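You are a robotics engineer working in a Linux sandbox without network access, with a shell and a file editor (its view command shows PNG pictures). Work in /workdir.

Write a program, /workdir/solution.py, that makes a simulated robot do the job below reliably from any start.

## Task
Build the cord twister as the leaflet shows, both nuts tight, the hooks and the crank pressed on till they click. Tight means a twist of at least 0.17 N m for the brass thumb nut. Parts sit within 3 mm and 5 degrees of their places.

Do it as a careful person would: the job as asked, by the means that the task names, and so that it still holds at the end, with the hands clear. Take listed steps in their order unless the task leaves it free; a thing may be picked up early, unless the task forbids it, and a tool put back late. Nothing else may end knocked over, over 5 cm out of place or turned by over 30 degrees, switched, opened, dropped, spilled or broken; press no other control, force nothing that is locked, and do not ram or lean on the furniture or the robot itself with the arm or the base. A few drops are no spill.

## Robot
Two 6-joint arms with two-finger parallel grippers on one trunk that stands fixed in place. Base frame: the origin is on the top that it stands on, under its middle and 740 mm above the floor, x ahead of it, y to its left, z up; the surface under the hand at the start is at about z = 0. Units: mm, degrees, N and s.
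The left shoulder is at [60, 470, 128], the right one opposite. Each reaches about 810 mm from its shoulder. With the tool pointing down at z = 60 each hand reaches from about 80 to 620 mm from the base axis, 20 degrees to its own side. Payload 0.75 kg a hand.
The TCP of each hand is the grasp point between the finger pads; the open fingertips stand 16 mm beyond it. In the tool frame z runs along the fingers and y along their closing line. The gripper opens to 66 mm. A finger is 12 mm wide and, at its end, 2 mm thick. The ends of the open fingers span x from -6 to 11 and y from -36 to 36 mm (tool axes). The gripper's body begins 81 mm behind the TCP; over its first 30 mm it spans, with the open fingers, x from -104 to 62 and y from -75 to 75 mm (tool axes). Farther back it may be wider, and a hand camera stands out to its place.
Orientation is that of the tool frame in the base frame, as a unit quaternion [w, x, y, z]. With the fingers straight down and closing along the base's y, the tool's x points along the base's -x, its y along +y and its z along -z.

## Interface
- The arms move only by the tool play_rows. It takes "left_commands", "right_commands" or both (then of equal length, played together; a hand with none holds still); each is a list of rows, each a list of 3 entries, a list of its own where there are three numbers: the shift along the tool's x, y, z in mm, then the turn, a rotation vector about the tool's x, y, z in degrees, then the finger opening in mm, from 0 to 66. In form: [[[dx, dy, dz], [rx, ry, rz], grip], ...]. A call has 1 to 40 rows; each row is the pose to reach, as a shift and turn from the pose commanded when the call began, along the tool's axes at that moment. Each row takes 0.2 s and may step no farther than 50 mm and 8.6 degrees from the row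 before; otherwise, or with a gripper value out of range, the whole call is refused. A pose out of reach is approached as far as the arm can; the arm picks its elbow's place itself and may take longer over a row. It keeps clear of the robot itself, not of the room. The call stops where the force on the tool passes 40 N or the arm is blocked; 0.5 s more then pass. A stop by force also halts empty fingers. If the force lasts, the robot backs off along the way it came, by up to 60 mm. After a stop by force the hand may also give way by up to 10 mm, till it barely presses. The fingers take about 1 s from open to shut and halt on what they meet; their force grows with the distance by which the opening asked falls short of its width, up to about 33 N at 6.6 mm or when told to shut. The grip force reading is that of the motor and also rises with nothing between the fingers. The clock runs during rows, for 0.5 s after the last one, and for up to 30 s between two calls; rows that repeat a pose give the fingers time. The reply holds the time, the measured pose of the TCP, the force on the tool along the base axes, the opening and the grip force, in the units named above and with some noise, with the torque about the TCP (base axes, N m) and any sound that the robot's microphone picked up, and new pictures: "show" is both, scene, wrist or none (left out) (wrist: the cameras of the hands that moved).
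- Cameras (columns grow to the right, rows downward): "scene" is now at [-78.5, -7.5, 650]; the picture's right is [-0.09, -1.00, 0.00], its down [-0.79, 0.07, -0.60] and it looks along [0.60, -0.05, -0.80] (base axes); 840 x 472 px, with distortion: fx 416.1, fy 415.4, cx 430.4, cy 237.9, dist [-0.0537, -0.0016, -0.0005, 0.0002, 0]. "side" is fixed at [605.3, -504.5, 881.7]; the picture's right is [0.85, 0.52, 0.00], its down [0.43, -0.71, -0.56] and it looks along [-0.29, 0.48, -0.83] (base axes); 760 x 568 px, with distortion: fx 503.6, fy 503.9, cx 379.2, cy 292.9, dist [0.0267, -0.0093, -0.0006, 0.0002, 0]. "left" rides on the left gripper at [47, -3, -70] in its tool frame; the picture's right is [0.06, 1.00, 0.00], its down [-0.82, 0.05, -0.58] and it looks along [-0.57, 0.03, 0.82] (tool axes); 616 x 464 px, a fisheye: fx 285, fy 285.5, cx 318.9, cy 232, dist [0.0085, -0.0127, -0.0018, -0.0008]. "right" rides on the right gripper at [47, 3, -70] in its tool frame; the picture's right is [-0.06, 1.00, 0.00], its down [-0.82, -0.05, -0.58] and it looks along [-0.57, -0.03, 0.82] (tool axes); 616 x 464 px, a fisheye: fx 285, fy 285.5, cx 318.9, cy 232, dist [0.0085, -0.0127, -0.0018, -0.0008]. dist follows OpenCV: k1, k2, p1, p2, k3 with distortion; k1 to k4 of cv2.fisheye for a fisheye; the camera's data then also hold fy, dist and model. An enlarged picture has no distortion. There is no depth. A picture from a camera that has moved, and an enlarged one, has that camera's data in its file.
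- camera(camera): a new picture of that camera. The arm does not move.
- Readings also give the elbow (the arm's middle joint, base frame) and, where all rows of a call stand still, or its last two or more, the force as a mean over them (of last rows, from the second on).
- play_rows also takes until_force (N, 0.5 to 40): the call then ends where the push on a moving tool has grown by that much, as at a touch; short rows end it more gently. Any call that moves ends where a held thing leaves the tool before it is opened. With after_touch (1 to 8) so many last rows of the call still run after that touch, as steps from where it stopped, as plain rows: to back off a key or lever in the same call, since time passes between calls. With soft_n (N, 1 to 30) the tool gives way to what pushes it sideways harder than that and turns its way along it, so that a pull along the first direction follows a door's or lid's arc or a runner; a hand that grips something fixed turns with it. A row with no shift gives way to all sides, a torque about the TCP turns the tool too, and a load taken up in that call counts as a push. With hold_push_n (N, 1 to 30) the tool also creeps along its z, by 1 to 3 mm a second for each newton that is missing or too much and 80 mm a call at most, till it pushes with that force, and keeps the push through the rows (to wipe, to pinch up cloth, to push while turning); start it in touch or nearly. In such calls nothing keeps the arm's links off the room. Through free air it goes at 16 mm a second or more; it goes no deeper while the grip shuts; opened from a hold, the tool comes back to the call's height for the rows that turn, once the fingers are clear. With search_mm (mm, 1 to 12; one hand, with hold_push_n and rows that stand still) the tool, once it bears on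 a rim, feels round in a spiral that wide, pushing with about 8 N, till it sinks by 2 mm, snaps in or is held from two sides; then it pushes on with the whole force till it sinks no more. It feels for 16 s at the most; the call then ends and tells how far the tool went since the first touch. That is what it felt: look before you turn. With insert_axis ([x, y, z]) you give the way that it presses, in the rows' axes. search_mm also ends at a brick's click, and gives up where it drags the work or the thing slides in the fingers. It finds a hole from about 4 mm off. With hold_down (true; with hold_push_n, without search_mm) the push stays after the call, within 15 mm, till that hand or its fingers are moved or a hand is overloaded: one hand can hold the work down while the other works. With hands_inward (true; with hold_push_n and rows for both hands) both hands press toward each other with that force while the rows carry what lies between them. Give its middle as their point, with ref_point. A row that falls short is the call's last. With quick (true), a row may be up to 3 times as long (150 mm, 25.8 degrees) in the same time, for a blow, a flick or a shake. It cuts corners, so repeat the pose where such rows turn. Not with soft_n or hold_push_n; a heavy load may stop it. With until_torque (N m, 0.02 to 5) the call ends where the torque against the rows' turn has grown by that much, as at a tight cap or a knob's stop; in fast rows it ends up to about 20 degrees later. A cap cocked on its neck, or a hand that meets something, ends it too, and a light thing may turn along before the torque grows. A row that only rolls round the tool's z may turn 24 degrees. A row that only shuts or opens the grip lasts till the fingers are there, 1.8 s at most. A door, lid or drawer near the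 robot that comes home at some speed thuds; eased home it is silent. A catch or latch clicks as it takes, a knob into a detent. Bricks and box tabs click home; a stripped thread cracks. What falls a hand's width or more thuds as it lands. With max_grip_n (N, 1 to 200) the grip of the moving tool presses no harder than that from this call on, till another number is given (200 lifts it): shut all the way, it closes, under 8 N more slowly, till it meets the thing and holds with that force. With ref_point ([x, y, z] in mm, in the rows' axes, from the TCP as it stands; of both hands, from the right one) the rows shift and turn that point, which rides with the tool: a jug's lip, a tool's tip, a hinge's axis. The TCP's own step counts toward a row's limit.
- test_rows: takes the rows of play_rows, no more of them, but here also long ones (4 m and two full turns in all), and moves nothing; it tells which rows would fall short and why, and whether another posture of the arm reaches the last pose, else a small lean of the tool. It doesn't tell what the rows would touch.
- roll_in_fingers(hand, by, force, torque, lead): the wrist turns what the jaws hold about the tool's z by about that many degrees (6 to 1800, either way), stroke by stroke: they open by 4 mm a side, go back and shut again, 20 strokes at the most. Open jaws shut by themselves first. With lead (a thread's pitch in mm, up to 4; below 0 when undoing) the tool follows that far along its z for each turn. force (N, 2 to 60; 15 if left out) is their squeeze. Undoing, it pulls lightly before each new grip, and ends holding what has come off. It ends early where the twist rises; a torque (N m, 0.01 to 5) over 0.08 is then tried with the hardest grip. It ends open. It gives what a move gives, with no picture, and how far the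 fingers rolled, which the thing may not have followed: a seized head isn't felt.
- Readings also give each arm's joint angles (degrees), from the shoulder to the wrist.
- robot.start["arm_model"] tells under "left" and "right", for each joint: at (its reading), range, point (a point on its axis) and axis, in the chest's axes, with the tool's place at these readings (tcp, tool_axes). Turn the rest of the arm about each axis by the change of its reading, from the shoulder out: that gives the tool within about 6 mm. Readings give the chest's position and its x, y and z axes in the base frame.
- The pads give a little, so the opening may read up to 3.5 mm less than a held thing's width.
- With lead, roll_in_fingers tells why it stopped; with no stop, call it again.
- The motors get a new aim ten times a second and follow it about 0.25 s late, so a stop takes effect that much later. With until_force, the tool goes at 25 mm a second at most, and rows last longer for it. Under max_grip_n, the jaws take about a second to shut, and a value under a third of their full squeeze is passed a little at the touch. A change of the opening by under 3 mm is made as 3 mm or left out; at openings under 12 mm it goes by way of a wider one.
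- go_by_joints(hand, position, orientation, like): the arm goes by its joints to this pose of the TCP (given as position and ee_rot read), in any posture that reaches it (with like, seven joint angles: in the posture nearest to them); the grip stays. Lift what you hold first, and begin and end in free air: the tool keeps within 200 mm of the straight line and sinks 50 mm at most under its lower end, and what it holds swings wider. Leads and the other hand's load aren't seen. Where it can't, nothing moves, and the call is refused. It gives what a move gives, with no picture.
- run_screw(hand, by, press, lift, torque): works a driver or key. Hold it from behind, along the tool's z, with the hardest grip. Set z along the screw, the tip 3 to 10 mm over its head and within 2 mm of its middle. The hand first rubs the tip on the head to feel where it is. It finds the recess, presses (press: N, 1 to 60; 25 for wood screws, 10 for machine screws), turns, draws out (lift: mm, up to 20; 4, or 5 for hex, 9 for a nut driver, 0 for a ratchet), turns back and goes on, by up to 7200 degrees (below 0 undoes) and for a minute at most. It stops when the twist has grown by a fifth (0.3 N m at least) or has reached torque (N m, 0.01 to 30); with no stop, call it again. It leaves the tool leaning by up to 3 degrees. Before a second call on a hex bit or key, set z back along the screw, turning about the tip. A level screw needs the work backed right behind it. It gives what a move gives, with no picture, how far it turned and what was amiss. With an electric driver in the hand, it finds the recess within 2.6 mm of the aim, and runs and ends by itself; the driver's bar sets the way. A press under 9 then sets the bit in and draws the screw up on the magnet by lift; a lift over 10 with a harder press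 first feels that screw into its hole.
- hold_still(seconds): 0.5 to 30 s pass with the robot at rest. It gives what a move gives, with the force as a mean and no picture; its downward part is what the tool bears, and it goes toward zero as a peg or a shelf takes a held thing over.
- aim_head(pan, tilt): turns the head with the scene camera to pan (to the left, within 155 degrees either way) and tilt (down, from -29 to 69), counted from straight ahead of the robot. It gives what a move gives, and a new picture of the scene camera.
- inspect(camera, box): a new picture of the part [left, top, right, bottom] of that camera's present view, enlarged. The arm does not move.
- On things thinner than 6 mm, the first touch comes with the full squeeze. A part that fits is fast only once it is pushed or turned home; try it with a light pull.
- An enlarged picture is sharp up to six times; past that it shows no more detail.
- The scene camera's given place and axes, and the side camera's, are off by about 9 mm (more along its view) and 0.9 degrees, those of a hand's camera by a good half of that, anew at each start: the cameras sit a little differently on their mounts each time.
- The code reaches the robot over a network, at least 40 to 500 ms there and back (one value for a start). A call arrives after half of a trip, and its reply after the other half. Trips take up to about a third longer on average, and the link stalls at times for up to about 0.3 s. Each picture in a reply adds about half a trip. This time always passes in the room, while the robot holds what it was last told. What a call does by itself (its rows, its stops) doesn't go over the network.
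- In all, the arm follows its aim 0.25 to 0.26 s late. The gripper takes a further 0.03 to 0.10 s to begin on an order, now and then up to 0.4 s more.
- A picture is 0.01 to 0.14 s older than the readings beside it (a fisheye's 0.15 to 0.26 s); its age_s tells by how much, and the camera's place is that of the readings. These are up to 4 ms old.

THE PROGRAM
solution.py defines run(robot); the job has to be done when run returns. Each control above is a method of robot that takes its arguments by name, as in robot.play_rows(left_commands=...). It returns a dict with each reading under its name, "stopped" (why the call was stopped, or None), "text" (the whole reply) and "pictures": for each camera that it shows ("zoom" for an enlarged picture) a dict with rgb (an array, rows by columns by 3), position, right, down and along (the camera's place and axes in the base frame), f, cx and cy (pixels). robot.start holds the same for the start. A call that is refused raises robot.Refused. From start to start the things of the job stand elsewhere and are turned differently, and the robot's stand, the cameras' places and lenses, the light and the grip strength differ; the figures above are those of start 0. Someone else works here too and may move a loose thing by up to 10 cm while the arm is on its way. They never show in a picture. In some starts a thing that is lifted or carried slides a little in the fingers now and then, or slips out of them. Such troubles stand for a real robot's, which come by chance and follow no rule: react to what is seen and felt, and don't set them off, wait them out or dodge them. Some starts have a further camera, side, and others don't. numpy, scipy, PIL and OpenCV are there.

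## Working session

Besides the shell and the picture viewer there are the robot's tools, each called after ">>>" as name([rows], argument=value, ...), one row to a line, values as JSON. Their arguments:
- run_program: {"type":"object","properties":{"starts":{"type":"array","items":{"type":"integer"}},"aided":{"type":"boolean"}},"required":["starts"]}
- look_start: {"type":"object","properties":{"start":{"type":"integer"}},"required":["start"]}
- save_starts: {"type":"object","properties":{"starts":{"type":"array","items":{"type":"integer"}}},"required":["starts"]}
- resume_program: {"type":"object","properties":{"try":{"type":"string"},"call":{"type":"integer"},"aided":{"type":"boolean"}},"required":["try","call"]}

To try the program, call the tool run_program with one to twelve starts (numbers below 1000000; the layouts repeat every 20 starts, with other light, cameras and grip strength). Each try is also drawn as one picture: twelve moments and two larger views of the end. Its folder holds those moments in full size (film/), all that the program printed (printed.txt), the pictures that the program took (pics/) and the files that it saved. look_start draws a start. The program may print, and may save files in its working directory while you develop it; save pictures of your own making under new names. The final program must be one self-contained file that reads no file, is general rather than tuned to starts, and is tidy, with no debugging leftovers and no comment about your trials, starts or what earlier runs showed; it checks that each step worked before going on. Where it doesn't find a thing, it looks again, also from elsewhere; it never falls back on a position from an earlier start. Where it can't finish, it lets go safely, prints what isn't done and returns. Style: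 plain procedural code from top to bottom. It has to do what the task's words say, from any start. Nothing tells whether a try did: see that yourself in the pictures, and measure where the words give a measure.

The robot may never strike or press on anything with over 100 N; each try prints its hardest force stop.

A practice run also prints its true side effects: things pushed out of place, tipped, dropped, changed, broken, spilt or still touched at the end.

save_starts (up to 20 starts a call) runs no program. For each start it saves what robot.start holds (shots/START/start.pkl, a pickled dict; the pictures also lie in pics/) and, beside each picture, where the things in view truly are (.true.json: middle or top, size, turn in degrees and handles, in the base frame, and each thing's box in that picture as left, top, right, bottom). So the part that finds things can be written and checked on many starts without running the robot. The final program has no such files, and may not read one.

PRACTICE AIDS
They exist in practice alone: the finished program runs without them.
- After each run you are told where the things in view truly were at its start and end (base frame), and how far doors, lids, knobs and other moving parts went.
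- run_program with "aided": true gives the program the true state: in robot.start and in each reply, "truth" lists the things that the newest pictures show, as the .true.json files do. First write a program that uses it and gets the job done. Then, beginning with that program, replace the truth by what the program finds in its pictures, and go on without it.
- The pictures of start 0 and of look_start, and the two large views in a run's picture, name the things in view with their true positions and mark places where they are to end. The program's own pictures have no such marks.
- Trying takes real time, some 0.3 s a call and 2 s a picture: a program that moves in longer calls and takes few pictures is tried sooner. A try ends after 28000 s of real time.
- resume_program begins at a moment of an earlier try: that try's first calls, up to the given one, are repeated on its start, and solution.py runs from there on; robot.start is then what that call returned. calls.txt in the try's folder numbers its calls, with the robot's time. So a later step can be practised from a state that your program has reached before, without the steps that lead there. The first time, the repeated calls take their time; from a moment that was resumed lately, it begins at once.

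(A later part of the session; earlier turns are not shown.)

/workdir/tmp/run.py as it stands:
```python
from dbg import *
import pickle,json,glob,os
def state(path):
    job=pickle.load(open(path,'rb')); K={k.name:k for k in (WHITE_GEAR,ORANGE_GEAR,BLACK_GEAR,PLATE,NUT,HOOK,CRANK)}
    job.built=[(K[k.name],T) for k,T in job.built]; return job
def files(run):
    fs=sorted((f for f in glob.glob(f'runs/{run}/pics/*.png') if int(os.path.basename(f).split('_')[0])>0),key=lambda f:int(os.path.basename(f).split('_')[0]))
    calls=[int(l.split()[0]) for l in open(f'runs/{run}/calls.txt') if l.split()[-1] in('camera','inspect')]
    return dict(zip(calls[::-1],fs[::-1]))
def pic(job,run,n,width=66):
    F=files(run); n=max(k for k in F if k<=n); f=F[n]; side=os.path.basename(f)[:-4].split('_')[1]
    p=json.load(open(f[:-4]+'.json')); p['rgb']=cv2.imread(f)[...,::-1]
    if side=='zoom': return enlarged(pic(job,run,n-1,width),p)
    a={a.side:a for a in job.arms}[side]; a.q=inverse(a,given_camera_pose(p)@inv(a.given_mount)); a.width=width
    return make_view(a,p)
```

```bash
cd /workdir && head -215 runs/034_start38/trace.txt | cut -c1-200 | sed -n 1,135p
```

```text
[73 283] cal True 17 1 [264.9  33.5  11.7]
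[73 283] STATE s0.pkl at call 73
[81 307]   fit_part white gear s0.98 n240 [331.  198.5   7.6] t0 h38 | err [-1.   6.4  1.6] true t0 y-23.0
[81 307]  find white gear [331.  198.5   7.6] t0 h38
[81 308]  plan_way 2.1 left yaw143 pitch-0 q[ 47.  18. 107.  -2.  54.  -4.]
[91 339]   reach_round s0.94 n249 moved [-0.3 -0.2  0.2] grip-in-hand [-0.8  0.1 -3. ] F[-1.3  1.8 -3.5]
[93 350]  pick True w32.2
[97 365]   load s0.69 n160 [-2.   0.4 -0.7] turn [-0.1 -2.5  0.3] [223.4  22.5  64.2] t3 h27 | err [4.1 2.7 0.1] true t1 y-34.0
[103 401]   load s0.68 n164 [-1.   0.3 -2.1] turn [ 0.1  2.3 -0.4] [221.5  23.   41.5] t1 h27 | err [3.6 3.  1.5] true t1 y-34.0
[108 427]   load s0.69 n162 [-1.3  0.3 -1.7] turn [-0.1 -0.4  0.1] [222.   22.4  37.7] t2 h27 | err [4.  3.6 0.7] true t1 y-34.0
[111 436]   lower True off 0.5
[112 443]   press 5 [221.7  23.4  19.7] t1 h27 F[-1.1  4.1  7.1] 
[112 443]  put_on True
[118 458]  fit_part white gear s0.97 n239 [221.8  24.1  20.3] t1 h27 | err [3.8 4.1 2.3] true t0 y-34.0
[118 458] bring ==== white gear [-44.9  -0.   20.3] t1 h15
[118 458] STATE s1.pkl at call 118
[121 469]      >> lag left [ 34.  -7.  93.  -1.  94. -28.] [-0.2  0.4  2.1  0.9 -1.6  0.3]
[125 481]   fit_part white gear s0.98 n236 [375.  350.1   7.3] t0 h39 | err [-6.   7.1  1.3] true t0 y-82.0
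[125 481]  find white gear [375.  350.1   7.3] t0 h39
[125 481]  plan_way 1.7 left yaw174 pitch-0 q[ 23.  10. 118.  -2.  50. -11.]
[135 523]   reach_round s0.89 n235 moved [-0.2 -0.4  0.4] grip-in-hand [ 0.5 -1.1 -2.2] F[ 0.7  0.5 -2.4]
[136 531]   !! MOVED parts board [-2. -4. -2.]
[137 546]   !! MOVED parts board [-3.  1.  2.]
[137 546]  pick True w32.6
[138 589]   !! MOVED cord twister bed [ -56. -121.  -46.]
[138 589]   !! MOVED parts board [ -79. -235.  -68.]
[140 602]      >> lag left [ 60.  30.  75.  -5.  74. -12.] [-4.6 -0.3  0.2 -2.9  0.6 -0.7]
[141 607]   load s0.79 n184 [ 1.6  0.2 -1.7] turn [ 1.  -0.3 -1.2] [322.2  64.5  60.3] t2 h3 | err [3.  5.4 2.3] true t2 y-118.0
[141 607]   bed s0.00 n1 [ 0.4 -0.6 -0.   0.   0.   0.1]
[142 625]    !! MOVED parts board [ 3.  4. -2.]
[153 661]   seek_bed True
[158 685]   load s0.57 n132 [0.1 0.4 0.4] turn [ 0.2 -4.4  1. ] [228.  -89.5  53.7] t4 h-147 | err [5.3 1.3 0.7] true t1 y93.0
[158 685]   bed s0.53 n150 [-0.4 -2.   1.1 -0.1 -0.3  0.2]
[167 786]   load s0.63 n146 [ 1.1  0.2 -1.1] turn [-0.2  3.  -0.7] [228.4 -95.   45.2] t4 h-145 | err [7.  2.3 2.2] true t5 y94.0
[167 786]   bed s0.59 n174 [ 0.   0.6  1.   0.  -0.3  0.1]
[172 815]   load s0.63 n146 [0.2 0.4 0.2] turn [ 0.2 -3.   0.6] [226.4 -94.9  42.2] t2 h-146 | err [5.6 2.1 0.2] true t2 y93.0
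[172 815]   bed s0.58 n168 [ 0.3 -0.1  1.3  0.  -0.3 -0. ]
[178 856]   load s0.62 n146 [ 1.6  0.2 -1.9] turn [-0.1  3.3 -0.6] [228.3 -94.6  43.1] t4 h-145 | err [7.  2.7 3.1] true t4 y94.0
[178 856]   bed s0.59 n174 [-0.2  0.2  1.3 -0.1 -0.3 -0. ]
[183 900]   lower False off 8.0
[184 918]   press 5 [226.1 -94.7  35.1] t1 h-146 F[  3.1 -14.6   9.4] 
[185 1048]    !! MOVED parts board [ 1. -2.  2.]
[185 1048]       >> play_rows the left tool went since the first touch: [2.6, -2.4, 0.4]
[185 1048]   press 5 [228.7 -97.9  35.6] t2 h-148 F[  5.  -20.5   8.7] 
[189 1066]      >> lag left [ 76.  56.  30.  -3.  93. 121.] [-0.  -0.7  2.  -0.1 -0.5 -0.3]
[190 1069]   load s0.59 n135 [ 0.2  0.3 -0.2] turn [0.6 0.3 0.9] [224.8 -88.1  53.7] t1 h-146 | err [5.8 1.7 0.7] true t3 y94.0
[190 1069]   bed s0.56 n161 [ 0.7 -0.3  1.6 -0.  -0.1 -0.1]
[197 1180]   load s0.61 n141 [ 1.   0.2 -1.4] turn [-0.   2.1 -0.8] [228.8 -94.4  43.9] t3 h-145 | err [6.6 1.8 1.9] true t4 y94.0
[197 1180]   bed s0.59 n173 [ 0.   0.2  1.7 -0.  -0.3  0.1]
[202 1208]   load s0.61 n142 [ 0.2  0.3 -0.4] turn [ 0.6 -1.5  0.7] [226.8 -93.9  40.1] t1 h-147 | err [5.8 2.2 1.1] true t3 y94.0
[202 1208]   bed s0.58 n171 [-0.2 -0.2  1.7 -0.1 -0.2  0. ]
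[209 1251]   load s0.59 n138 [ 0.1  0.3 -0.2] turn [ 0.1 -0.6  0.2] [227.9 -95.3  49.3] t2 h-146 | err [5.9 1.8 1.3] true t5 y94.0
[209 1251]   bed s0.60 n172 [ 0.1  0.2  1.6 -0.  -0.3  0. ]
[212 1276]   lower False off 6.7
[213 1296]   press 5 [226.6 -93.3  33.3] t1 h-146 F[  1.7 -10.7   8. ] 
[214 1405]    !! MOVED parts board [0. 4. 2.]
[214 1405]       >> play_rows the left tool went since the first touch: [-0.3, 2.8, -0.2]
[214 1405]   press 5 [226.3 -90.9  33.2] t2 h-146 F[-3.9 18.2  1.9] 
[219 1426]   load s0.68 n167 [ 1.9  0.2 -2.8] turn [-1.1  3.4 -1.1] [227.5 -91.7  60.7] t3 h-114 | err [7.1 2.3 3.7] true t3 y125.0
[219 1426]   bed s0.63 n201 [ 0.8 -0.   1.7 -0.  -0.1 -0. ]
[225 1505]   load s0.66 n154 [ 1.5  0.2 -2.3] turn [-0.1  1.4 -0.1] [227.8 -94.3  35.5] t2 h-116 | err [7.6 1.7 2.5] true t2 y123.0
[225 1505]   bed s0.62 n192 [-0.1 -0.2  1.5 -0.1 -0.1  0. ]
[229 1532]   lower False off 6.4
[230 1547]   press 5 [227.3 -95.2  34. ] t1 h-116 F[ 1.5 -6.4  8. ] 
[231 1580]    !! MOVED parts board [1. 6. 0.]
[231 1580]       >> play_rows the left tool went since the first touch: [0.8, 2.4, -7.7] / stopped in row 10 (left hand): it sank and bears again, or is held from two sides; the commanded pose is now 
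[231 1580]   press 5 [227.8 -92.9  26.5] t2 h-115 F[ 1.1 -4.6  4.3] 
[236 1608]   load s0.78 n180 [ 0.   0.3 -0.4] turn [-0.2  4.  -0.1] [229.4 -92.2  45.3] t5 h-25 | err [7.6 1.3 0.3] true t5 y-146.0
[236 1608]   bed s0.71 n280 [-0.3  0.2  1.6 -0.  -0.1 -0.1]
[241 1638]   load s0.76 n178 [ 0.1  0.3 -0.5] turn [-0.2  0.  -0. ] [227.7 -94.4  41.5] t1 h-26 | err [7.7 1.7 0.5] true t1 y-147.0
[241 1638]   bed s0.67 n254 [ 0.1  0.4  1.4  0.  -0.1 -0. ]
[244 1651]   lower True off 1.8
[245 1661]   press 5 [228.3 -94.3  27.9] t1 h-26 F[ 2.4 -9.1  7.2] 
[246 1716]       >> play_rows the left tool went since the first touch: [0.2, 0.1, -3.5] / stopped in row 10 (left hand): it sank and bears again, or is held from two sides; the commanded pose is now 
[246 1716]   press 5 [228.5 -94.1  24.5] t1 h-26 F[  4.3 -15.5   5.4] 
[247 1725]  put_on False
[251 1745]  lower True off -4.5
[257 1761]  fit_part white gear s0.97 n239 [367.  348.9   1.9] t1 h38 | err [-5.9  6.8  1.9] true t0 y-83.0
[257 1763]  plan_way 6.6 left yaw113 pitch10 q[ 19.   7. 126.   9.  41.  62.]
[268 1803]   reach_round s0.91 n244 moved [ 0.4  0.2 -0.3] grip-in-hand [-1.2  1.  -2.4] F[ 0.3  0.2 -3.4]
[270 1809]  pick True w32.2
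[275 1828]   load s0.78 n189 [-2.7  0.4  0.3] turn [-0.6 -0.3 -0.1] [231.6 -93.7  60.8] t1 h34 | err [7.5 1.3 0.8] true t1 y-87.0
[275 1828]   bed s0.71 n260 [-0.4  0.4  1.3 -0.  -0.1  0.1]
[282 1870]   load s0.73 n183 [-2.7  0.4  0.2] turn [-0.   0.  -0.1] [227.8 -92.5  35.1] t1 h34 | err [7.8 1.5 0.1] true t0 y-87.0
[282 1870]   bed s0.68 n252 [ 0.1 -0.2  1.2  0.2 -0.1 -0.1]
[286 1888]   lower True off 0.7
[287 1899]   press 5 [228.5 -93.6  24.8] t1 h34 F[  2.7 -10.    8.2] 
[288 1976]       >> play_rows the left tool went since the first touch: [-0.2, 0.5, -0.8] / stopped in row 10 (left hand): it sank and bears again, or is held from two sides; the commanded pose is now
[288 1976]   press 5 [229.  -94.2  24.1] t4 h34 F[-2.9 11.7 -2.5] 
[293 1990]   load s0.74 n190 [-2.8  0.4  0.1] turn [-0.2  9.3  0.2] [229.1 -93.8  65.7] t9 h63 | err [8.8 1.6 0.6] true t9 y-58.0
[293 1990]   bed s0.71 n227 [ 0.3 -0.1  1.3  0.  -0.  -0. ]
[297 2011]   load s0.92 n239 [-2.8  0.4  0. ] turn [-0.  0.  0.] [228.2 -92.8  35.6] t0 h64 | err [ 8.2  2.2 -0.4] true t0 y-57.0
[297 2011]   bed s0.69 n240 [-0.4  0.5  1.   0.3  0.  -0.1]
[301 2026]   lower True off -0.2
[302 2039]   press 5 [229.4 -93.4  24.1] t0 h64 F[-1.5  0.   6.8] 
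[303 2153]       >> play_rows the left tool went since the first touch: [-0.5, 0.8, -0.7]
[303 2153]   press 5 [229.  -93.1  23.7] t2 h64 F[-3.3 15.3 10. ] 
[304 2162]  put_on True
[309 2178]  bed s0.72 n276 [ 0.3 -0.1  1.3 -0.1 -0.2  0.3]
[310 2182]  fit_part white gear s0.00 n0 [215.8 -82.3  31.5] t56 h-35 | err [6.9 2.8 3.8] true t35 y-65.0
[313 2193]  bed s0.66 n176 [-0.  -0.5  0.9 -0.1 -0.  -0.2]
[314 2197]  fit_part white gear s0.22 n56 [215.2 -85.2  29.6] t36 h65 | err [5.8 2.8 3.5] true t35 y-65.0
[317 2211]  bed s0.69 n253 [ 0.5  0.   1.6 -0.1 -0.2  0.2]
[318 2214]  fit_part white gear s0.20 n47 [219.5 -90.5  30.1] t32 h70 | err [ 9.2 -1.   4.2] true t35 y-65.0
[328 2262]   fit_part white gear s0.69 n197 [220.9 -85.2  29.4] t36 h37 | err [4.4 3.3 3.3] true t35 y-65.0
[331 2275]   bed s0.69 n275 [-3.2  0.5  0.5 -0.1 -0.3 -0.3]
[332 2278]   fit_part white gear s0.81 n195 [220.6 -84.8  28.6] t36 h37 | err [4.1 3.7 2.4] true t35 y-65.0
[332 2278]  find white gear [220.6 -84.8  28.6] t36 h37
[335 2292]   free_spots [[410, -148], [448, -100], [448, -282]]
[335 2295]  plan_way 10.6 right yaw167 pitch10 q[ 72.  19. 102. -14.  61.  92.] RELAY to [ 410. -148.    3.] t0 h39
[346 2333]   reach_round s0.78 n189 moved [ 0.3  0.7 -0.7] grip-in-hand [ 0.8  1.2 -3.1] F[-0.4 -1.3 -1.4]
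[348 2348]  pick True w32.6
[354 2380]  lower True off 2.0
[360 2400]  fit_part white gear s0.94 n227 [ 407.1 -149.4    3.8] t0 h129 | err [4.1 6.6 3.8] true t0 y38.0
[360 2401]  plan_way 1.6 right yaw234 pitch-0 q[ 43.  32.  85.  -2.  65. -10.]
[369 2428]   reach_round s0.81 n214 moved [ 0.2 -0.6  0.2] grip-in-hand [-0.   0.1 -2.2] F[ 0.   1.6 -1.7]
[371 2435]  pick True w32.2
[375 2449]   load s0.80 n180 [-1.5  0.3  0.1] turn [ 0.3 -0.9  0.1] [228.8 -88.1  64.9] t2 h124 | err [ 4.6  4.7 -0.1] true t2 y33.0
[375 2449]   bed s0.75 n268 [ 0.1  0.1  0.9 -0.1 -0.4  0. ]
[380 2469]   load s0.80 n189 [-1.6  0.3  0.4] turn [ 0.2 -0.6 -0. ] [226.3 -88.5  41.6] t2 h124 | err [ 4.1  5.3 -0.4] true t1 y33.0
[380 2470]   bed s0.63 n225 [-0.2  0.1  0.9 -0.1 -0.2 -0.1]
[383 2484]   lower True off 0.6
[384 2499]   press 5 [226.6 -90.1  23.1] t2 h124 F[-0.9 -0.9  8.5] 
[385 2548]       >> play_rows the right tool went since the first touch: [-0.3, -0.5, -5.4] / stopped in row 10 (right hand): it sank and bears again, or is held from two sides; the commanded pose is 
[385 2548]   press 5 [226.3 -90.4  17.6] t2 h124 F[1.2 2.7 3.2] 
[385 2548]  put_on True
[390 2563]  bed s0.73 n285 [ 0.   0.1  0.6 -0.  -0.3  0. ]
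[391 2565]  fit_part white gear s0.93 n232 [225.  -91.2  19.9] t1 h124 | err [4.  3.9 1.9] true t0 y33.0
[391 2565] bring ==== white gear [15.6 -0.2 19.9] t1 h135
[391 2565] STATE s2.pkl at call 391
[399 2594]   fit_part orange gear s0.96 n384 [385.  429.5   0.7] t0 h-1 | err [-8.   6.5  0.7] true t0 y58.0
[399 2594]  find orange gear [385.  429.5   0.7] t0 h-1
[399 2595]  plan_way 0.2 left yaw177 pitch-0 q[  9.   8. 120.  -2.  51.   0.]
[409 2627]   reach_round s0.89 n373 moved [ 0.1 -0.1  0.4] grip-in-hand [-0.3  0.2 -4.2] F[-1.3  0.1 -1.5]
[411 2635]  pick True w6.7
```

```bash
cd /workdir && cat tmp/v.py; sed -n 120,145p runs/034_start38/calls.txt; ./py tmp/v.py 034_start38@124 034_start38@125 034_start38@129 034_start38@130 034_start38@140 034_start38@144
```

```text
from run import *
import sys
ims=[]
for spec in sys.argv[1:]:
    run_,n=spec.split('@'); F=files(run_); n=max(k for k in F if k<=int(n)); im=cv2.imread(F[n]); im=cv2.resize(im,(int(480*im.shape[1]/im.shape[0]),480),interpolation=cv2.INTER_AREA)
    c=np.zeros((480,520,3),np.uint8); w=min(520,im.shape[1]); o=(im.shape[1]-w)//2; c[:,:w]=im[:,o:o+w]
    cv2.putText(c,f'{run_[4:]}@{n}',(5,20),0,0.6,(0,0,255),2); ims.append(c)
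while len(ims)%3: ims.append(ims[0]*0)
cv2.imwrite('tmp/m.png',np.vstack([np.hstack(ims[k:k+3]) for k in range(0,len(ims),3)]))
120 256.3 s hold_still
121 256.6 s camera
122 259.9 s play_rows
123 261.2 s hold_still
124 261.5 s camera
125 262.0 s inspect
126 264.9 s play_rows
127 267.7 s play_rows
128 269.0 s hold_still
129 269.3 s camera
130 269.8 s inspect
131 275.2 s play_rows
132 280.4 s play_rows
133 283.3 s play_rows
134 285.3 s play_rows
135 286.3 s play_rows
136 287.7 s play_rows
137 289.6 s play_rows
138 293.7 s play_rows
139 295.0 s hold_still
140 295.3 s camera
141 295.7 s inspect
142 298.8 s play_rows
143 300.1 s hold_still
144 300.4 s camera
145 302.8 s play_rows
```

View /workdir/tmp/m.png

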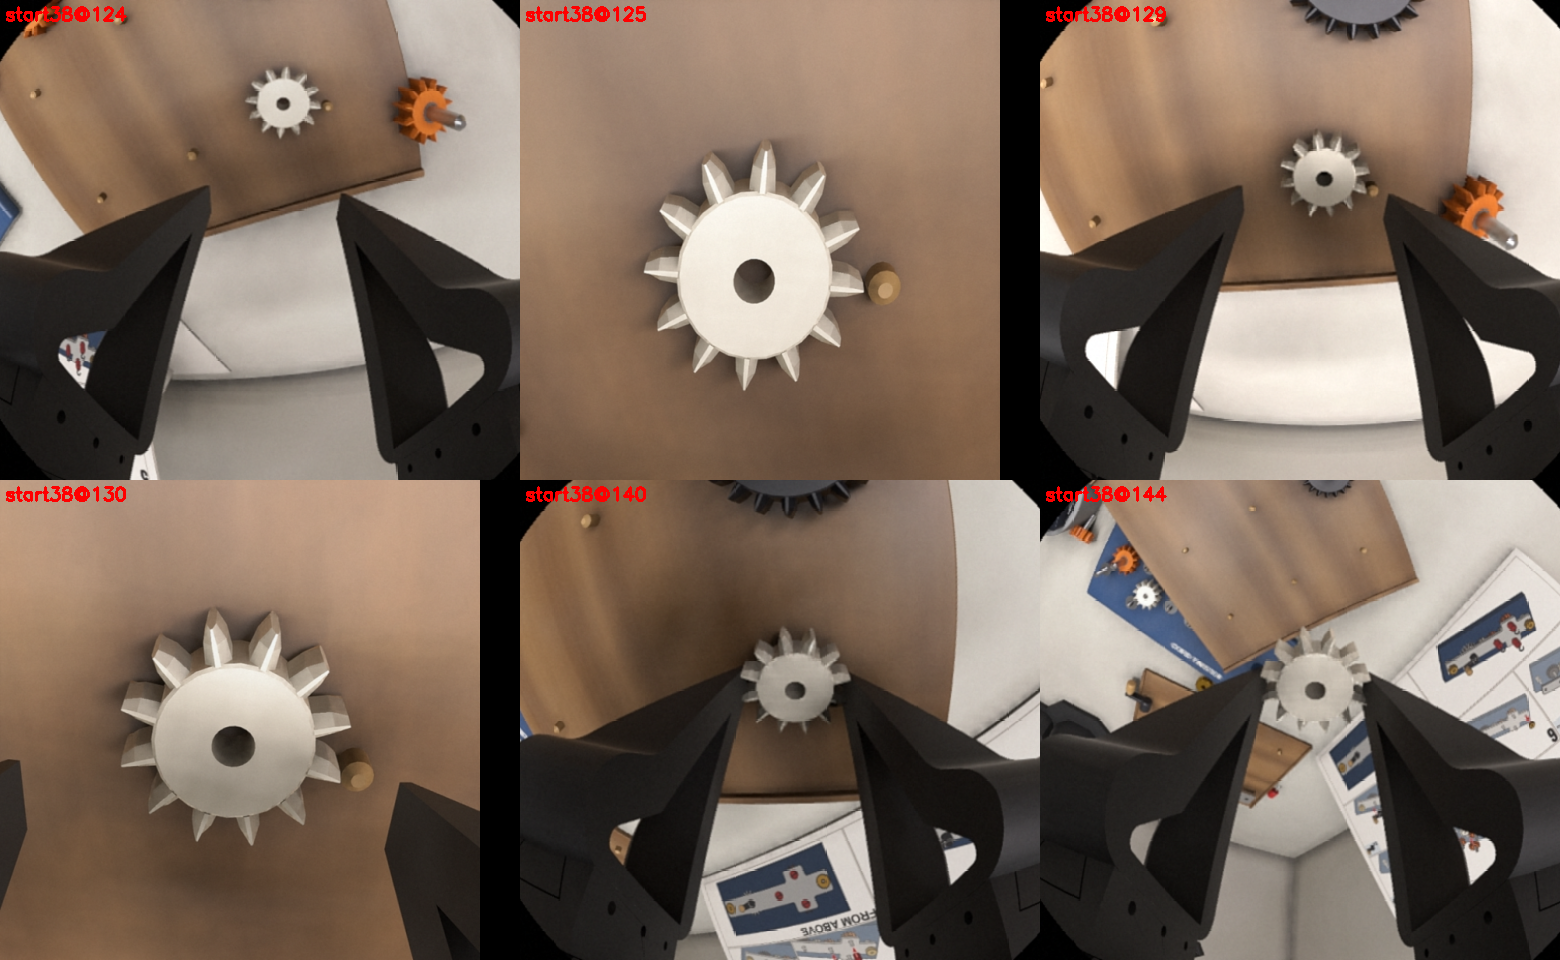

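```bash
cd /workdir
grep -H "held thing left" runs/03[234]_*/trace.txt | cut -c1-150; echo; grep -H -E "force|leant|blocked" runs/034_*/trace.txt | grep -v start38 | cut -c1-230; echo; for s in 42 51 56 52 20 23 24 41; do echo "== $s"; grep -E "pick False|put_on False|RELAY|MOVED|press_home ==== False|tighten ==== False|seek_bed|reach_round.*moved None" runs/034_start$s/trace.txt | cut -c1-150; done
```

```text
runs/032_start7/trace.txt:[1039 2204]      >> play_rows heard: snap / stopped in row 10 (right hand): the held thing left the tool; the commanded pose
runs/033_start34/trace.txt:[373 1340]      >> play_rows stopped in row 7 (right hand): the held thing left the tool; the commanded pose is now the mea
runs/034_start39/trace.txt:[343 1280]      >> play_rows stopped in row 10 (right hand): the held thing left the tool; the commanded pose is now the me
runs/034_start42/trace.txt:[576 2685]      >> play_rows stopped in row 5 (right hand): the held thing left the tool; the commanded pose is now the mea

runs/034_start24/trace.txt:[854 4123]      >> play_rows heard: snap / stopped in row 6 (left hand): the force on the tool passed its limit at 40 N (the readings are from after the stop); the commanded pose is now the measured one
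runs/034_start42/trace.txt:[1080 5272]      >> play_rows stopped in row 2 (right hand): the force on the tool passed its limit at 40 N (the readings are from after the stop); the commanded pose is now the measured one

== 42
[576 2685]  put_on False
[746 3724]  plan_way 21.6 right yaw-83 pitch-0 q[ 32.  21. 102.  -3.  57. -71.] RELAY to [ 293.  -282.7   11. ] t90 h157
[776 3839]  plan_way 21.7 right yaw158 pitch-0 q[ 42.   2. 130.  -3.  48.  59.] RELAY to [ 283.6 -362.6   11. ] t90 h118
[794 3901]  !! MOVED parts board [4. 2. 0.]
[941 4537]  plan_way HOLD38 26.5 right yaw12 pitch-20 q[  39.   23.  104.  -17.   36. -148.] RELAY to [ 275.6 -265.8   11. ] t90 h-58
[956 4599]   !! MOVED parts board [-2. -2.  0.]
[957 4604]   !! MOVED parts board [-3. -1.  0.]
[1048 5106]    !! MOVED parts board [-2. -1.  2.]
[1051 5111]   reach_round s0.26 n18 moved None grip-in-hand None F[ 1.7 -1.4  4.1]
[1051 5111]  pick False w27.6
[1064 5192]  plan_way HOLD16.6 25.1 right yaw239 pitch-20 q[ 64.  13. 117.  -1.  69.  -1.] RELAY to [ 235.3 -296.4   10.5] t90 h-21
== 51
[430 1736]   !! MOVED cord twister bed [0. 2. 2.]
[452 1907]   !! MOVED cord twister bed [-1.  2.  2.]
[849 4137]  plan_way 19.4 right yaw243 pitch-0 q[ 54.  35.  79.  -3.  68. -10.] RELAY to [229.1 -33.3  11. ] t90 h-157
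[872 4223]  plan_way 20.2 right yaw201 pitch-0 q[70. 28. 91. -3. 63. 47.] RELAY to [299.2 -31.6  11. ] t90 h-159
[911 4375]  put_on False
[927 4436]  plan_way HOLD38 21.7 left yaw112 pitch-0 q[67. 48. 55.  3. 78.  1.] RELAY to [219.1 -33.5  11. ] t90 h-158
[953 4543]  plan_way HOLD38 22.2 left yaw113 pitch-0 q[74. 42. 67.  3. 72. -7.] RELAY to [285.  -33.3  11. ] t90 h-157
[1066 5074]  pick False w30.0
[1078 5141]  plan_way HOLD16.6 26.5 right yaw-85 pitch-0 q[ 71.  16. 111.  -3.  55. -25.] RELAY to [186.7  -8.5   2.7] t90 h-85
== 56
[774 3768]  plan_way 18.3 right yaw190 pitch-0 q[40. 23. 98. -1. 58. 26.] RELAY to [ 314.1 -217.3   11. ] t90 h110
[1009 4700]  plan_way 21.7 right yaw122 pitch-0 q[ 77.  14. 112.  -1.  52. 132.] RELAY to [ 341.  -177.1    8.5] t90 h-178
== 52
[469 2012]   !! MOVED cord twister bed [-1.  2. -2.]
[560 2558]  plan_way 7.8 right yaw-35 pitch-0 q[  38.   45.   61.    0.   74. -107.] RELAY to [314. -96.   3.] t0 h-148
[653 3033]   !! MOVED cord twister bed [-1.  2.  2.]
== 20
[430 1843]   !! MOVED cord twister bed [ 0.  2. -2.]
[569 2705]   !! MOVED cord twister bed [ 0.  0. -4.]
[634 3131]   !! MOVED cord twister bed [-1. -2. -2.]
[691 3408]  plan_way 18.8 right yaw198 pitch-10 q[ 32.  21. 103.   2.  66.  12.] RELAY to [ 201.4 -121.7   11. ] t90 h78
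== 23
[132 472]   reach_round s0.00 n0 moved None grip-in-hand None F[1.  0.1 3.3]
[132 472]  pick False w48.3
[468 1984]   !! MOVED cord twister bed [ 0.  2. -2.]
[665 3229]  plan_way 18.4 right yaw196 pitch-0 q[35. 28. 90.  0. 64. 21.] RELAY to [ 207.1 -123.6   11. ] t90 h76
[764 3653]   reach_round s0.42 n75 moved None grip-in-hand None F[ 1.7 -2.1  3.8]
[764 3653]  pick False w29.7
[776 3699]  plan_way HOLD38 23.8 right yaw205 pitch-0 q[ 50.  11. 119.   0.  53.  28.] RELAY to [ 200.8 -117.6   11. ] t90 h75
== 24
[442 1781]   !! MOVED cord twister bed [0. 3. 2.]
[479 2119]   !! MOVED cord twister bed [-1.  2.  2.]
[780 3803]  plan_way 19.6 right yaw210 pitch-0 q[ 29.  14. 113.   3.  53.   2.] RELAY to [301.8 -92.1  11. ] t90 h170
== 41
[385 1627]  plan_way 3.3 right yaw221 pitch-0 q[ 41.  20. 103.  -2.  55.   2.] RELAY to [200. -42.   3.] t0 h132
[467 2043]   !! MOVED cord twister bed [-2.  0.  2.]
[686 3620]   reach_round s0.00 n0 moved None grip-in-hand None F[-1.4 -0.3  3.2]
[686 3620]  pick False w37.8
[731 3877]  put_on False
[786 4167]   !! MOVED cord twister bed [-3.  0. -2.]
[948 5172]   !! MOVED parts board [ 0. -3.  0.]
[950 5178]  pick False w32.0
[961 5230]  plan_way HOLD38 22.9 right yaw268 pitch-0 q[ 48.  26.  93.  -2.  59. -39.] RELAY to [186.6 -51.8  11. ] t90 h18
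[1051 5663]  plan_way 19.8 right yaw219 pitch10 q[47. 37. 76. -4. 55. 11.] RELAY to [211.4 -38.1  11. ] t90 h-161
[1155 6127]   !! MOVED parts board [0. 4. 0.]
[1211 6385]  plan_way 19.5 right yaw242 pitch-0 q[59. 25. 95. -2. 58. -1.] RELAY to [218.5  -0.4   7. ] t90 h-158
```

```bash
cd /workdir && tr() { awk -v a=$2 -v b=$3 '{n=substr($1,2)+0} n>=a && n<=b' runs/$1/trace.txt | cut -c1-210; }; tr 034_start42 560 625; echo; tr 034_start42 1040 1100; echo; tr 034_start24 835 865
```

```text
[562 2629]   fit_part thumb nut s0.88 n265 [ 295.7 -266.8    6.2] t0 h12 | err [-1.3 -0.8  0.2] true t0 y-108.0
[562 2629]  find thumb nut [ 295.7 -266.8    6.2] t0 h12
[562 2630]  plan_way 0.4 right yaw216 pitch-0 q[ 42.   6. 125.  -3.  49.   1.]
[573 2674]   reach_round s0.88 n293 moved [-0.1  0.1  0.7] grip-in-hand [ 0.4  0.3 -4.7] F[ 0.7  1.  -1.1]
[575 2681]  pick True w22.6
[576 2685]      >> play_rows stopped in row 5 (right hand): the held thing left the tool; the commanded pose is now the measured one
[576 2685]      >> cut short right [ 44.  -2. 119.  -3.  63.   2.] [-22.1 -20.6  29.1  -0.7  -8.7  -4.4]
[576 2685]  put_on False
[585 2715]   fit_part thumb nut s0.89 n236 [ 293.5 -267.7    6. ] t0 h0 | err [-0.6 -0.7  0. ] true t0 y-90.0
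[585 2715]  find thumb nut [ 293.5 -267.7    6. ] t0 h0
[585 2716]  plan_way 3.6 right yaw157 pitch-10 q[ 36.   9. 122.   8.  55.  47.]
[595 2750]   reach_round s0.93 n329 moved [ 0.2 -0.1  0.5] grip-in-hand [ 0.6 -0.2 -5.4] F[ 2.5  1.2 -2.2]
[597 2755]  pick True w22.6
[601 2772]   load s0.71 n164 [ 1.   0.2 -5.5] turn [-0.3  0.3 -0.2] [248.4 -83.   82.4] t0 h76 | err [1.4 0.  0.4] true t0 y-14.0
[607 2803]   load s0.71 n168 [ 1.   0.2 -5.6] turn [-0.3 -0.1  0. ] [248.5 -79.8  60.6] t1 h76 | err [0.4 0.  0.6] true t1 y-14.0
[610 2814]   lower True off -0.1
[611 2826]   press 5 [247.7 -80.7  43.7] t0 h76 F[-2.4 -3.   9.7] 
[611 2826]  put_on True
[617 2846]  fit_part thumb nut s0.90 n272 [247.4 -81.3  43.5] t0 h88 | err [ 1.4 -0.3  0.5] true t0 y-17.0
[617 2846] bring ==== thumb nut [114.9  -0.3  43.5] t0 h-167
[617 2847]  from_the_top right lean 0 [66. 22. 93. -3. 65.  0.]
[617 2847]  stroke_span (-155, 155)

[1043 5076]   fit_part crank s0.85 n131 [ 178.3 -224.5   13. ] t83 h57 | err [-0.6  0.8 -0.5] true t89 y147.0
[1043 5076]  find crank [ 178.3 -224.5   13. ] t83 h57
[1043 5076]  plan_way 8.7 left yaw57 pitch38 q[72. 56. 47. 34. 58. 66.]
[1048 5106]    !! MOVED parts board [-2. -1.  2.]
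[1050 5109]       >> lag left [72. 55. 46. 34. 61. 64.] [-0.   0.9  2.1  1.1 -1.1  0.9]
[1051 5111]   reach_round s0.26 n18 moved None grip-in-hand None F[ 1.7 -1.4  4.1]
[1051 5111]  pick False w27.6
[1057 5140]      >> lag right [53. -8. 96.  5. 99. 49.] [ 0.2  2.   1.7 -0.3 -1.7  0.3]
[1060 5153]      >> lag right [ 64.   3. 118.  -3.  65.  -5.] [-0.1  2.1  0.4 -0.1 -1.4  0.5]
[1061 5161]   fit_part crank s0.84 n128 [ 179.  -226.7   13.3] t84 h59 | err [ 0.3  0.6 -0.4] true t89 y149.0
[1061 5161]  find crank [ 179.  -226.7   13.3] t84 h59
[1064 5186]       >> lag right [54. -1. 89. -3. 93. 48.] [ 0.6  1.2  1.9 -0.2 -1.5  0.1]
[1064 5186]   free_spots [[276, -280], [274, -352], [216, -284], [330, -328], [318, -236]]
[1064 5192]  plan_way HOLD16.6 25.1 right yaw239 pitch-20 q[ 64.  13. 117.  -1.  69.  -1.] RELAY to [ 235.3 -296.4   10.5] t90 h-21
[1068 5212]       >> lag right [ 64.  12. 116.  -1.  73.  -0.] [-0.2  2.   0.3  0.  -1.4  0.4]
[1075 5240]   reach_round s0.67 n46 moved [-0.3  0.   0.9] grip-in-hand [ 0.2 -0.3 -2.7] F[ 0.7  2.8 -1.1]
[1077 5247]  pick True w17.1
[1080 5272]      >> play_rows stopped in row 2 (right hand): the force on the tool passed its limit at 40 N (the readings are from after the stop); the commanded pose is now the measured one
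[1080 5272]      >> cut short right [ 29.   9. 127.  19.  67.  32.] [-0.2 -3.2 -0.6  1.2  1.2 -1.3]
[1081 5275]  lower False off 5.9
[1087 5296]  fit_part crank s0.84 n120 [ 234.7 -297.6   12.4] t86 h-25 | err [-1.2 -0.5 -1.1] true t89 y65.0
[1087 5297]  plan_way 9.3 right yaw-25 pitch45 q[  21.   22.  115.   28.   80. -155.]
[1097 5329]   reach_round s0.83 n105 moved [-0.9 -0.4  1. ] grip-in-hand [ 0.2  0.  -3.3] F[ 2.4  1.3 -2.8]
[1099 5333]  pick True w13.3

[839 4043]  fit_part hook s0.83 n127 [378.6  61.6  42.7] t0 h-176 | err [ 0.6 -1.2  1. ] true t0 y-82.0
[839 4043] bring ==== hook [-61.  -25.8  42.7] t0 h10
[839 4043]  from_the_top left lean 0 [53. 37. 64. -2. 80. 33.]
[850 4081]  reach_round s0.88 n148 moved [ 0.4 -0.1  0. ] grip-in-hand [ 0.6 -0.6 12.6] F[ 2.3 -3.5 -0.5]
[852 4101]  press 10 [381.2  57.3  64.3] F[ 3.8 -4.8 12.5] 
[853 4114]  press 16 [381.7  56.8  64.4] F[ 0.7 -1.  18.9] 
[854 4123]      >> play_rows heard: snap / stopped in row 6 (left hand): the force on the tool passed its limit at 40 N (the readings are from after the stop); the commanded pose is now the measured one
[854 4123]  press 22 [381.7  55.9  63.3] F[ 2.5 -3.5  5.5] 
[861 4141]  fit_part hook s0.88 n134 [378.7  62.3  41.5] t1 h-171 | err [ 0.6 -1.5  0.8] true t0 y-79.0
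[861 4141] press_home ==== True
[861 4141] STATE s11.pkl at call 861
```

```bash
cd /workdir && cat > tr.sh <<'E'
#!/bin/bash
awk -v a=$2 -v b=$3 '{n=substr($1,2)+0} n>=a && n<=b' /workdir/runs/$1/trace.txt | cut -c1-${4:-200}
E
chmod +x tr.sh; ./tr.sh 034_start51 840 1000; echo; ./tr.sh 034_start41 700 750
```

```text
[842 4102]      >> lag right [33. -8. 94. -3. 96. 32.] [ 0.4 -0.4  2.2 -0.1 -1.6  0.6]
[846 4116]   fit_part hook s0.81 n117 [358.8 -63.8   8. ] t89 h-117 | err [6.  4.1 0.3] true t90 y-28.0
[846 4116]  find hook [358.8 -63.8   8. ] t89 h-117
[849 4131]   free_spots [[218, -38], [260, -388], [278, -34], [200, -386], [366, -388], [178, -330]]
[849 4137]  plan_way 19.4 right yaw243 pitch-0 q[ 54.  35.  79.  -3.  68. -10.] RELAY to [229.1 -33.3  11. ] t90 h-157
[858 4163]   reach_round s0.83 n187 moved [-0.1  0.3  0.3] grip-in-hand [ 0.3  0.2 -1.8] F[-1.8 -3.1 -1.7]
[860 4168]  pick True w14.8
[863 4181]  lower True off -2.1
[869 4196]  fit_part hook s0.80 n115 [230.3 -42.8   9.6] t97 h-159 | err [ 6.5  4.2 -0.5] true t90 y-68.0
[872 4204]   free_spots [[262, -388], [322, -388], [202, -388], [288, -36], [382, -390], [178, -332]]
[872 4223]  plan_way 20.2 right yaw201 pitch-0 q[70. 28. 91. -3. 63. 47.] RELAY to [299.2 -31.6  11. ] t90 h-159
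[882 4269]   reach_round s0.81 n189 moved [-0.5  0.1  0. ] grip-in-hand [-0.9 -1.  -2.4] F[ 1.3  4.2 -2.2]
[884 4276]  pick True w14.8
[887 4297]  lower True off -2.5
[893 4312]  fit_part hook s0.85 n121 [294.7 -35.4   6.8] t88 h-157 | err [ 6.9  4.1 -0.6] true t90 y-68.0
[893 4312]  plan_way 11.4 left yaw203 pitch38 q[  79.   55.   50.  -34.   86. -108.]
[901 4339]       >> lag left [  79.   55.   48.  -33.   89. -106.] [ 0.   2.3 -0.3  0.9 -0.6 -0.1]
[909 4368]    lower False off 3.3
[909 4368]   reach_round s0.74 n152 moved [ 0.1 -0.6  2. ] grip-in-hand [1.8 0.9 0.2] F[ 0.1 -0.5 -0.4]
[911 4375]  pick True w14.4
[911 4375]  put_on False
[915 4388]  lower True off 1.8
[922 4409]  fit_part hook s0.92 n133 [293.2 -30.1   8.3] t90 h-158 | err [7.3 3.6 0.4] true t90 y-68.0
[927 4429]   free_spots [[208, -38], [272, -388], [212, -386], [332, -390], [392, -390], [178, -334]]
[927 4436]  plan_way HOLD38 21.7 left yaw112 pitch-0 q[67. 48. 55.  3. 78.  1.] RELAY to [219.1 -33.5  11. ] t90 h-158
[937 4479]   reach_round s0.91 n144 moved [ 0.1 -0.2 -0.1] grip-in-hand [-1.4  0.3 -5.4] F[ 0.2  0.  -2.4]
[939 4486]  pick True w38.6
[942 4502]  lower True off -1.8
[948 4517]  fit_part hook s0.91 n129 [218.  -28.7   8.2] t90 h-157 | err [7.3 2.7 0.4] true t90 y-68.0
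[953 4538]   free_spots [[274, -38], [278, -388], [218, -388], [178, -332], [368, -390], [428, -390]]
[953 4543]  plan_way HOLD38 22.2 left yaw113 pitch-0 q[74. 42. 67.  3. 72. -7.] RELAY to [285.  -33.3  11. ] t90 h-157
[965 4586]   reach_round s0.88 n142 moved [ 0.2  0.3 -0.1] grip-in-hand [-0.5 -0.7 -4.3] F[-2.4  6.5 -2.2]
[967 4593]  pick True w38.6
[970 4609]  lower True off -2.7
[976 4626]  fit_part hook s0.92 n134 [283.7 -27.4   8.2] t91 h-157 | err [7.9 3.1 0. ] true t90 y-68.0
[981 4644]   free_spots [[196, -42], [270, -390], [210, -386], [382, -390], [442, -390], [178, -334]]
[981 4670]  plan_way 29.2 left yaw203 pitch45 q[  82.   54.   54.  -40.   88. -113.]
[994 4751]   reach_round s0.78 n146 moved [-1.5  0.1  1.1] grip-in-hand [-0.5 -0.1 -3.3] F[ 0.1 -0.6 -3.3]
[996 4759]  pick True w14.8

[704 3685]   reach_round s0.92 n304 moved [-0.7  0.1  0.1] grip-in-hand [-1.4  0.1 -6.9] F[-0.1  0.6 -3.5]
[706 3693]  pick True w22.6
[710 3711]   load s0.87 n176 [-1.   0.4 -7.7] turn [ 0.3  0.2 15.5] [377.1 -20.1  86.2] t0 h30 | err [-2.9 -4.1  0.2] true t0 y-104.0
[710 3711]   bed s0.97 n164 [-0.8 -1.1  0.  -0.   0.1  0. ]
[715 3748]   load s0.90 n180 [-0.9  0.5 -7.9] turn [-0.   0.  14.7] [374.5 -17.6  58.9] t1 h15 | err [-2.5 -3.7  0.9] true t1 y-105.0
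[719 3776]   lower False off 4.1
[720 3792]   press 5 [376.6 -15.2  52.7] t1 h15 F[ 7.7 11.7  8.5] 
[721 3825]       >> play_rows the right tool went since the first touch: [3.6, 3.8, -8.5] / stopped in row 10 (right hand): it sank and bears again, or is held from two sides; the commanded pose is no
[721 3825]   press 5 [380.7 -11.   44.3] t3 h15 F[4.3 5.1 2.2] 
[726 3846]   load s0.48 n73 [-2.   0.7 -8.5] turn [-0.5 35.3 -1.3] [371.4 -22.3  83. ] t35 h11 | err [-3.3 -4.  -0.3] true t45 y-102.0
[731 3877]   load s0.59 n62 [-2.4  0.7 -9.5] turn [12.4 54.9  8.1] [370.2 -25.6  77.7] t56 h67 | err [-4.6 -6.2  0.6] true t10 y-94.0
[731 3877]   bed s0.75 n162 [ 0.1 -0.4 -1.   0.  -0.1 -0.1]
[731 3877]  put_on False
[737 3902]  fit_part thumb nut s0.43 n27 [369.9 -36.   79.3] t87 h77 | err [ -4.5 -13.2  29.6] true t0 y-92.0
[741 3917]  fit_part thumb nut s0.34 n67 [370.  -28.6  78.1] t56 h56 | err [-2.8 -7.8 32. ] true t0 y-92.0
[745 3935]  fit_part thumb nut s0.31 n60 [370.1 -25.8  81.2] t64 h75 | err [-4.2 -3.7 34.2] true t0 y-92.0
[748 3944]      >> lag right [ 64.  39.  25. -12. 109.  62.] [ 0.1 -0.2  1.9 -0.1 -0.8  0.2]
```

```bash
cd /workdir
for k in hook crank; do echo $k; grep -h "fit_part $k s0.[6-9]" runs/03[34]_*/trace.txt | grep -oE "\] t[0-9]+ .*true t[0-9]+" | sed -E 's/\] t([0-9]+) .*true t([0-9]+)/\2 \1/' | awk '$1>20{a[$1]=a[$1]" "$2} END{for(k in a) print k": "a[k]}' | sort -n | while read l; do echo "${l%%:*}: $(echo ${l#*:} | tr ' ' '\n' | sort -n | tr '\n' ' ')"; done; done; grep -h "snap" runs/034_*/trace.txt | wc -l; grep -h -A1 "snap" runs/03[34]_*/trace.txt | grep -oE "press [0-9]+" | sort | uniq -c
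```

```text
hook
80: 80 
89: 89 
90: 86 87 87 88 88 88 88 88 88 88 89 89 89 89 89 89 89 89 89 89 89 89 89 89 90 90 90 90 90 90 90 90 90 90 90 90 90 90 90 90 90 90 90 90 90 90 90 90 90 90 91 91 91 91 91 91 91 91 91 91 91 91 91 91 91 91 91 91 91 91 91 91 92 92 93 94 96 97 97 
91: 91 95 
92: 89 89 91 92 92 92 92 
crank
89: 83 84 85 86 86 87 87 87 88 88 88 88 88 88 89 89 89 91 92 98 98 99 99 100 100 100 101 101 102 102 103 103 
90: 90 90 91 94 
93: 93 
95: 95 
32
     13 press 10
     26 press 16
     26 press 22
      3 press 27
```

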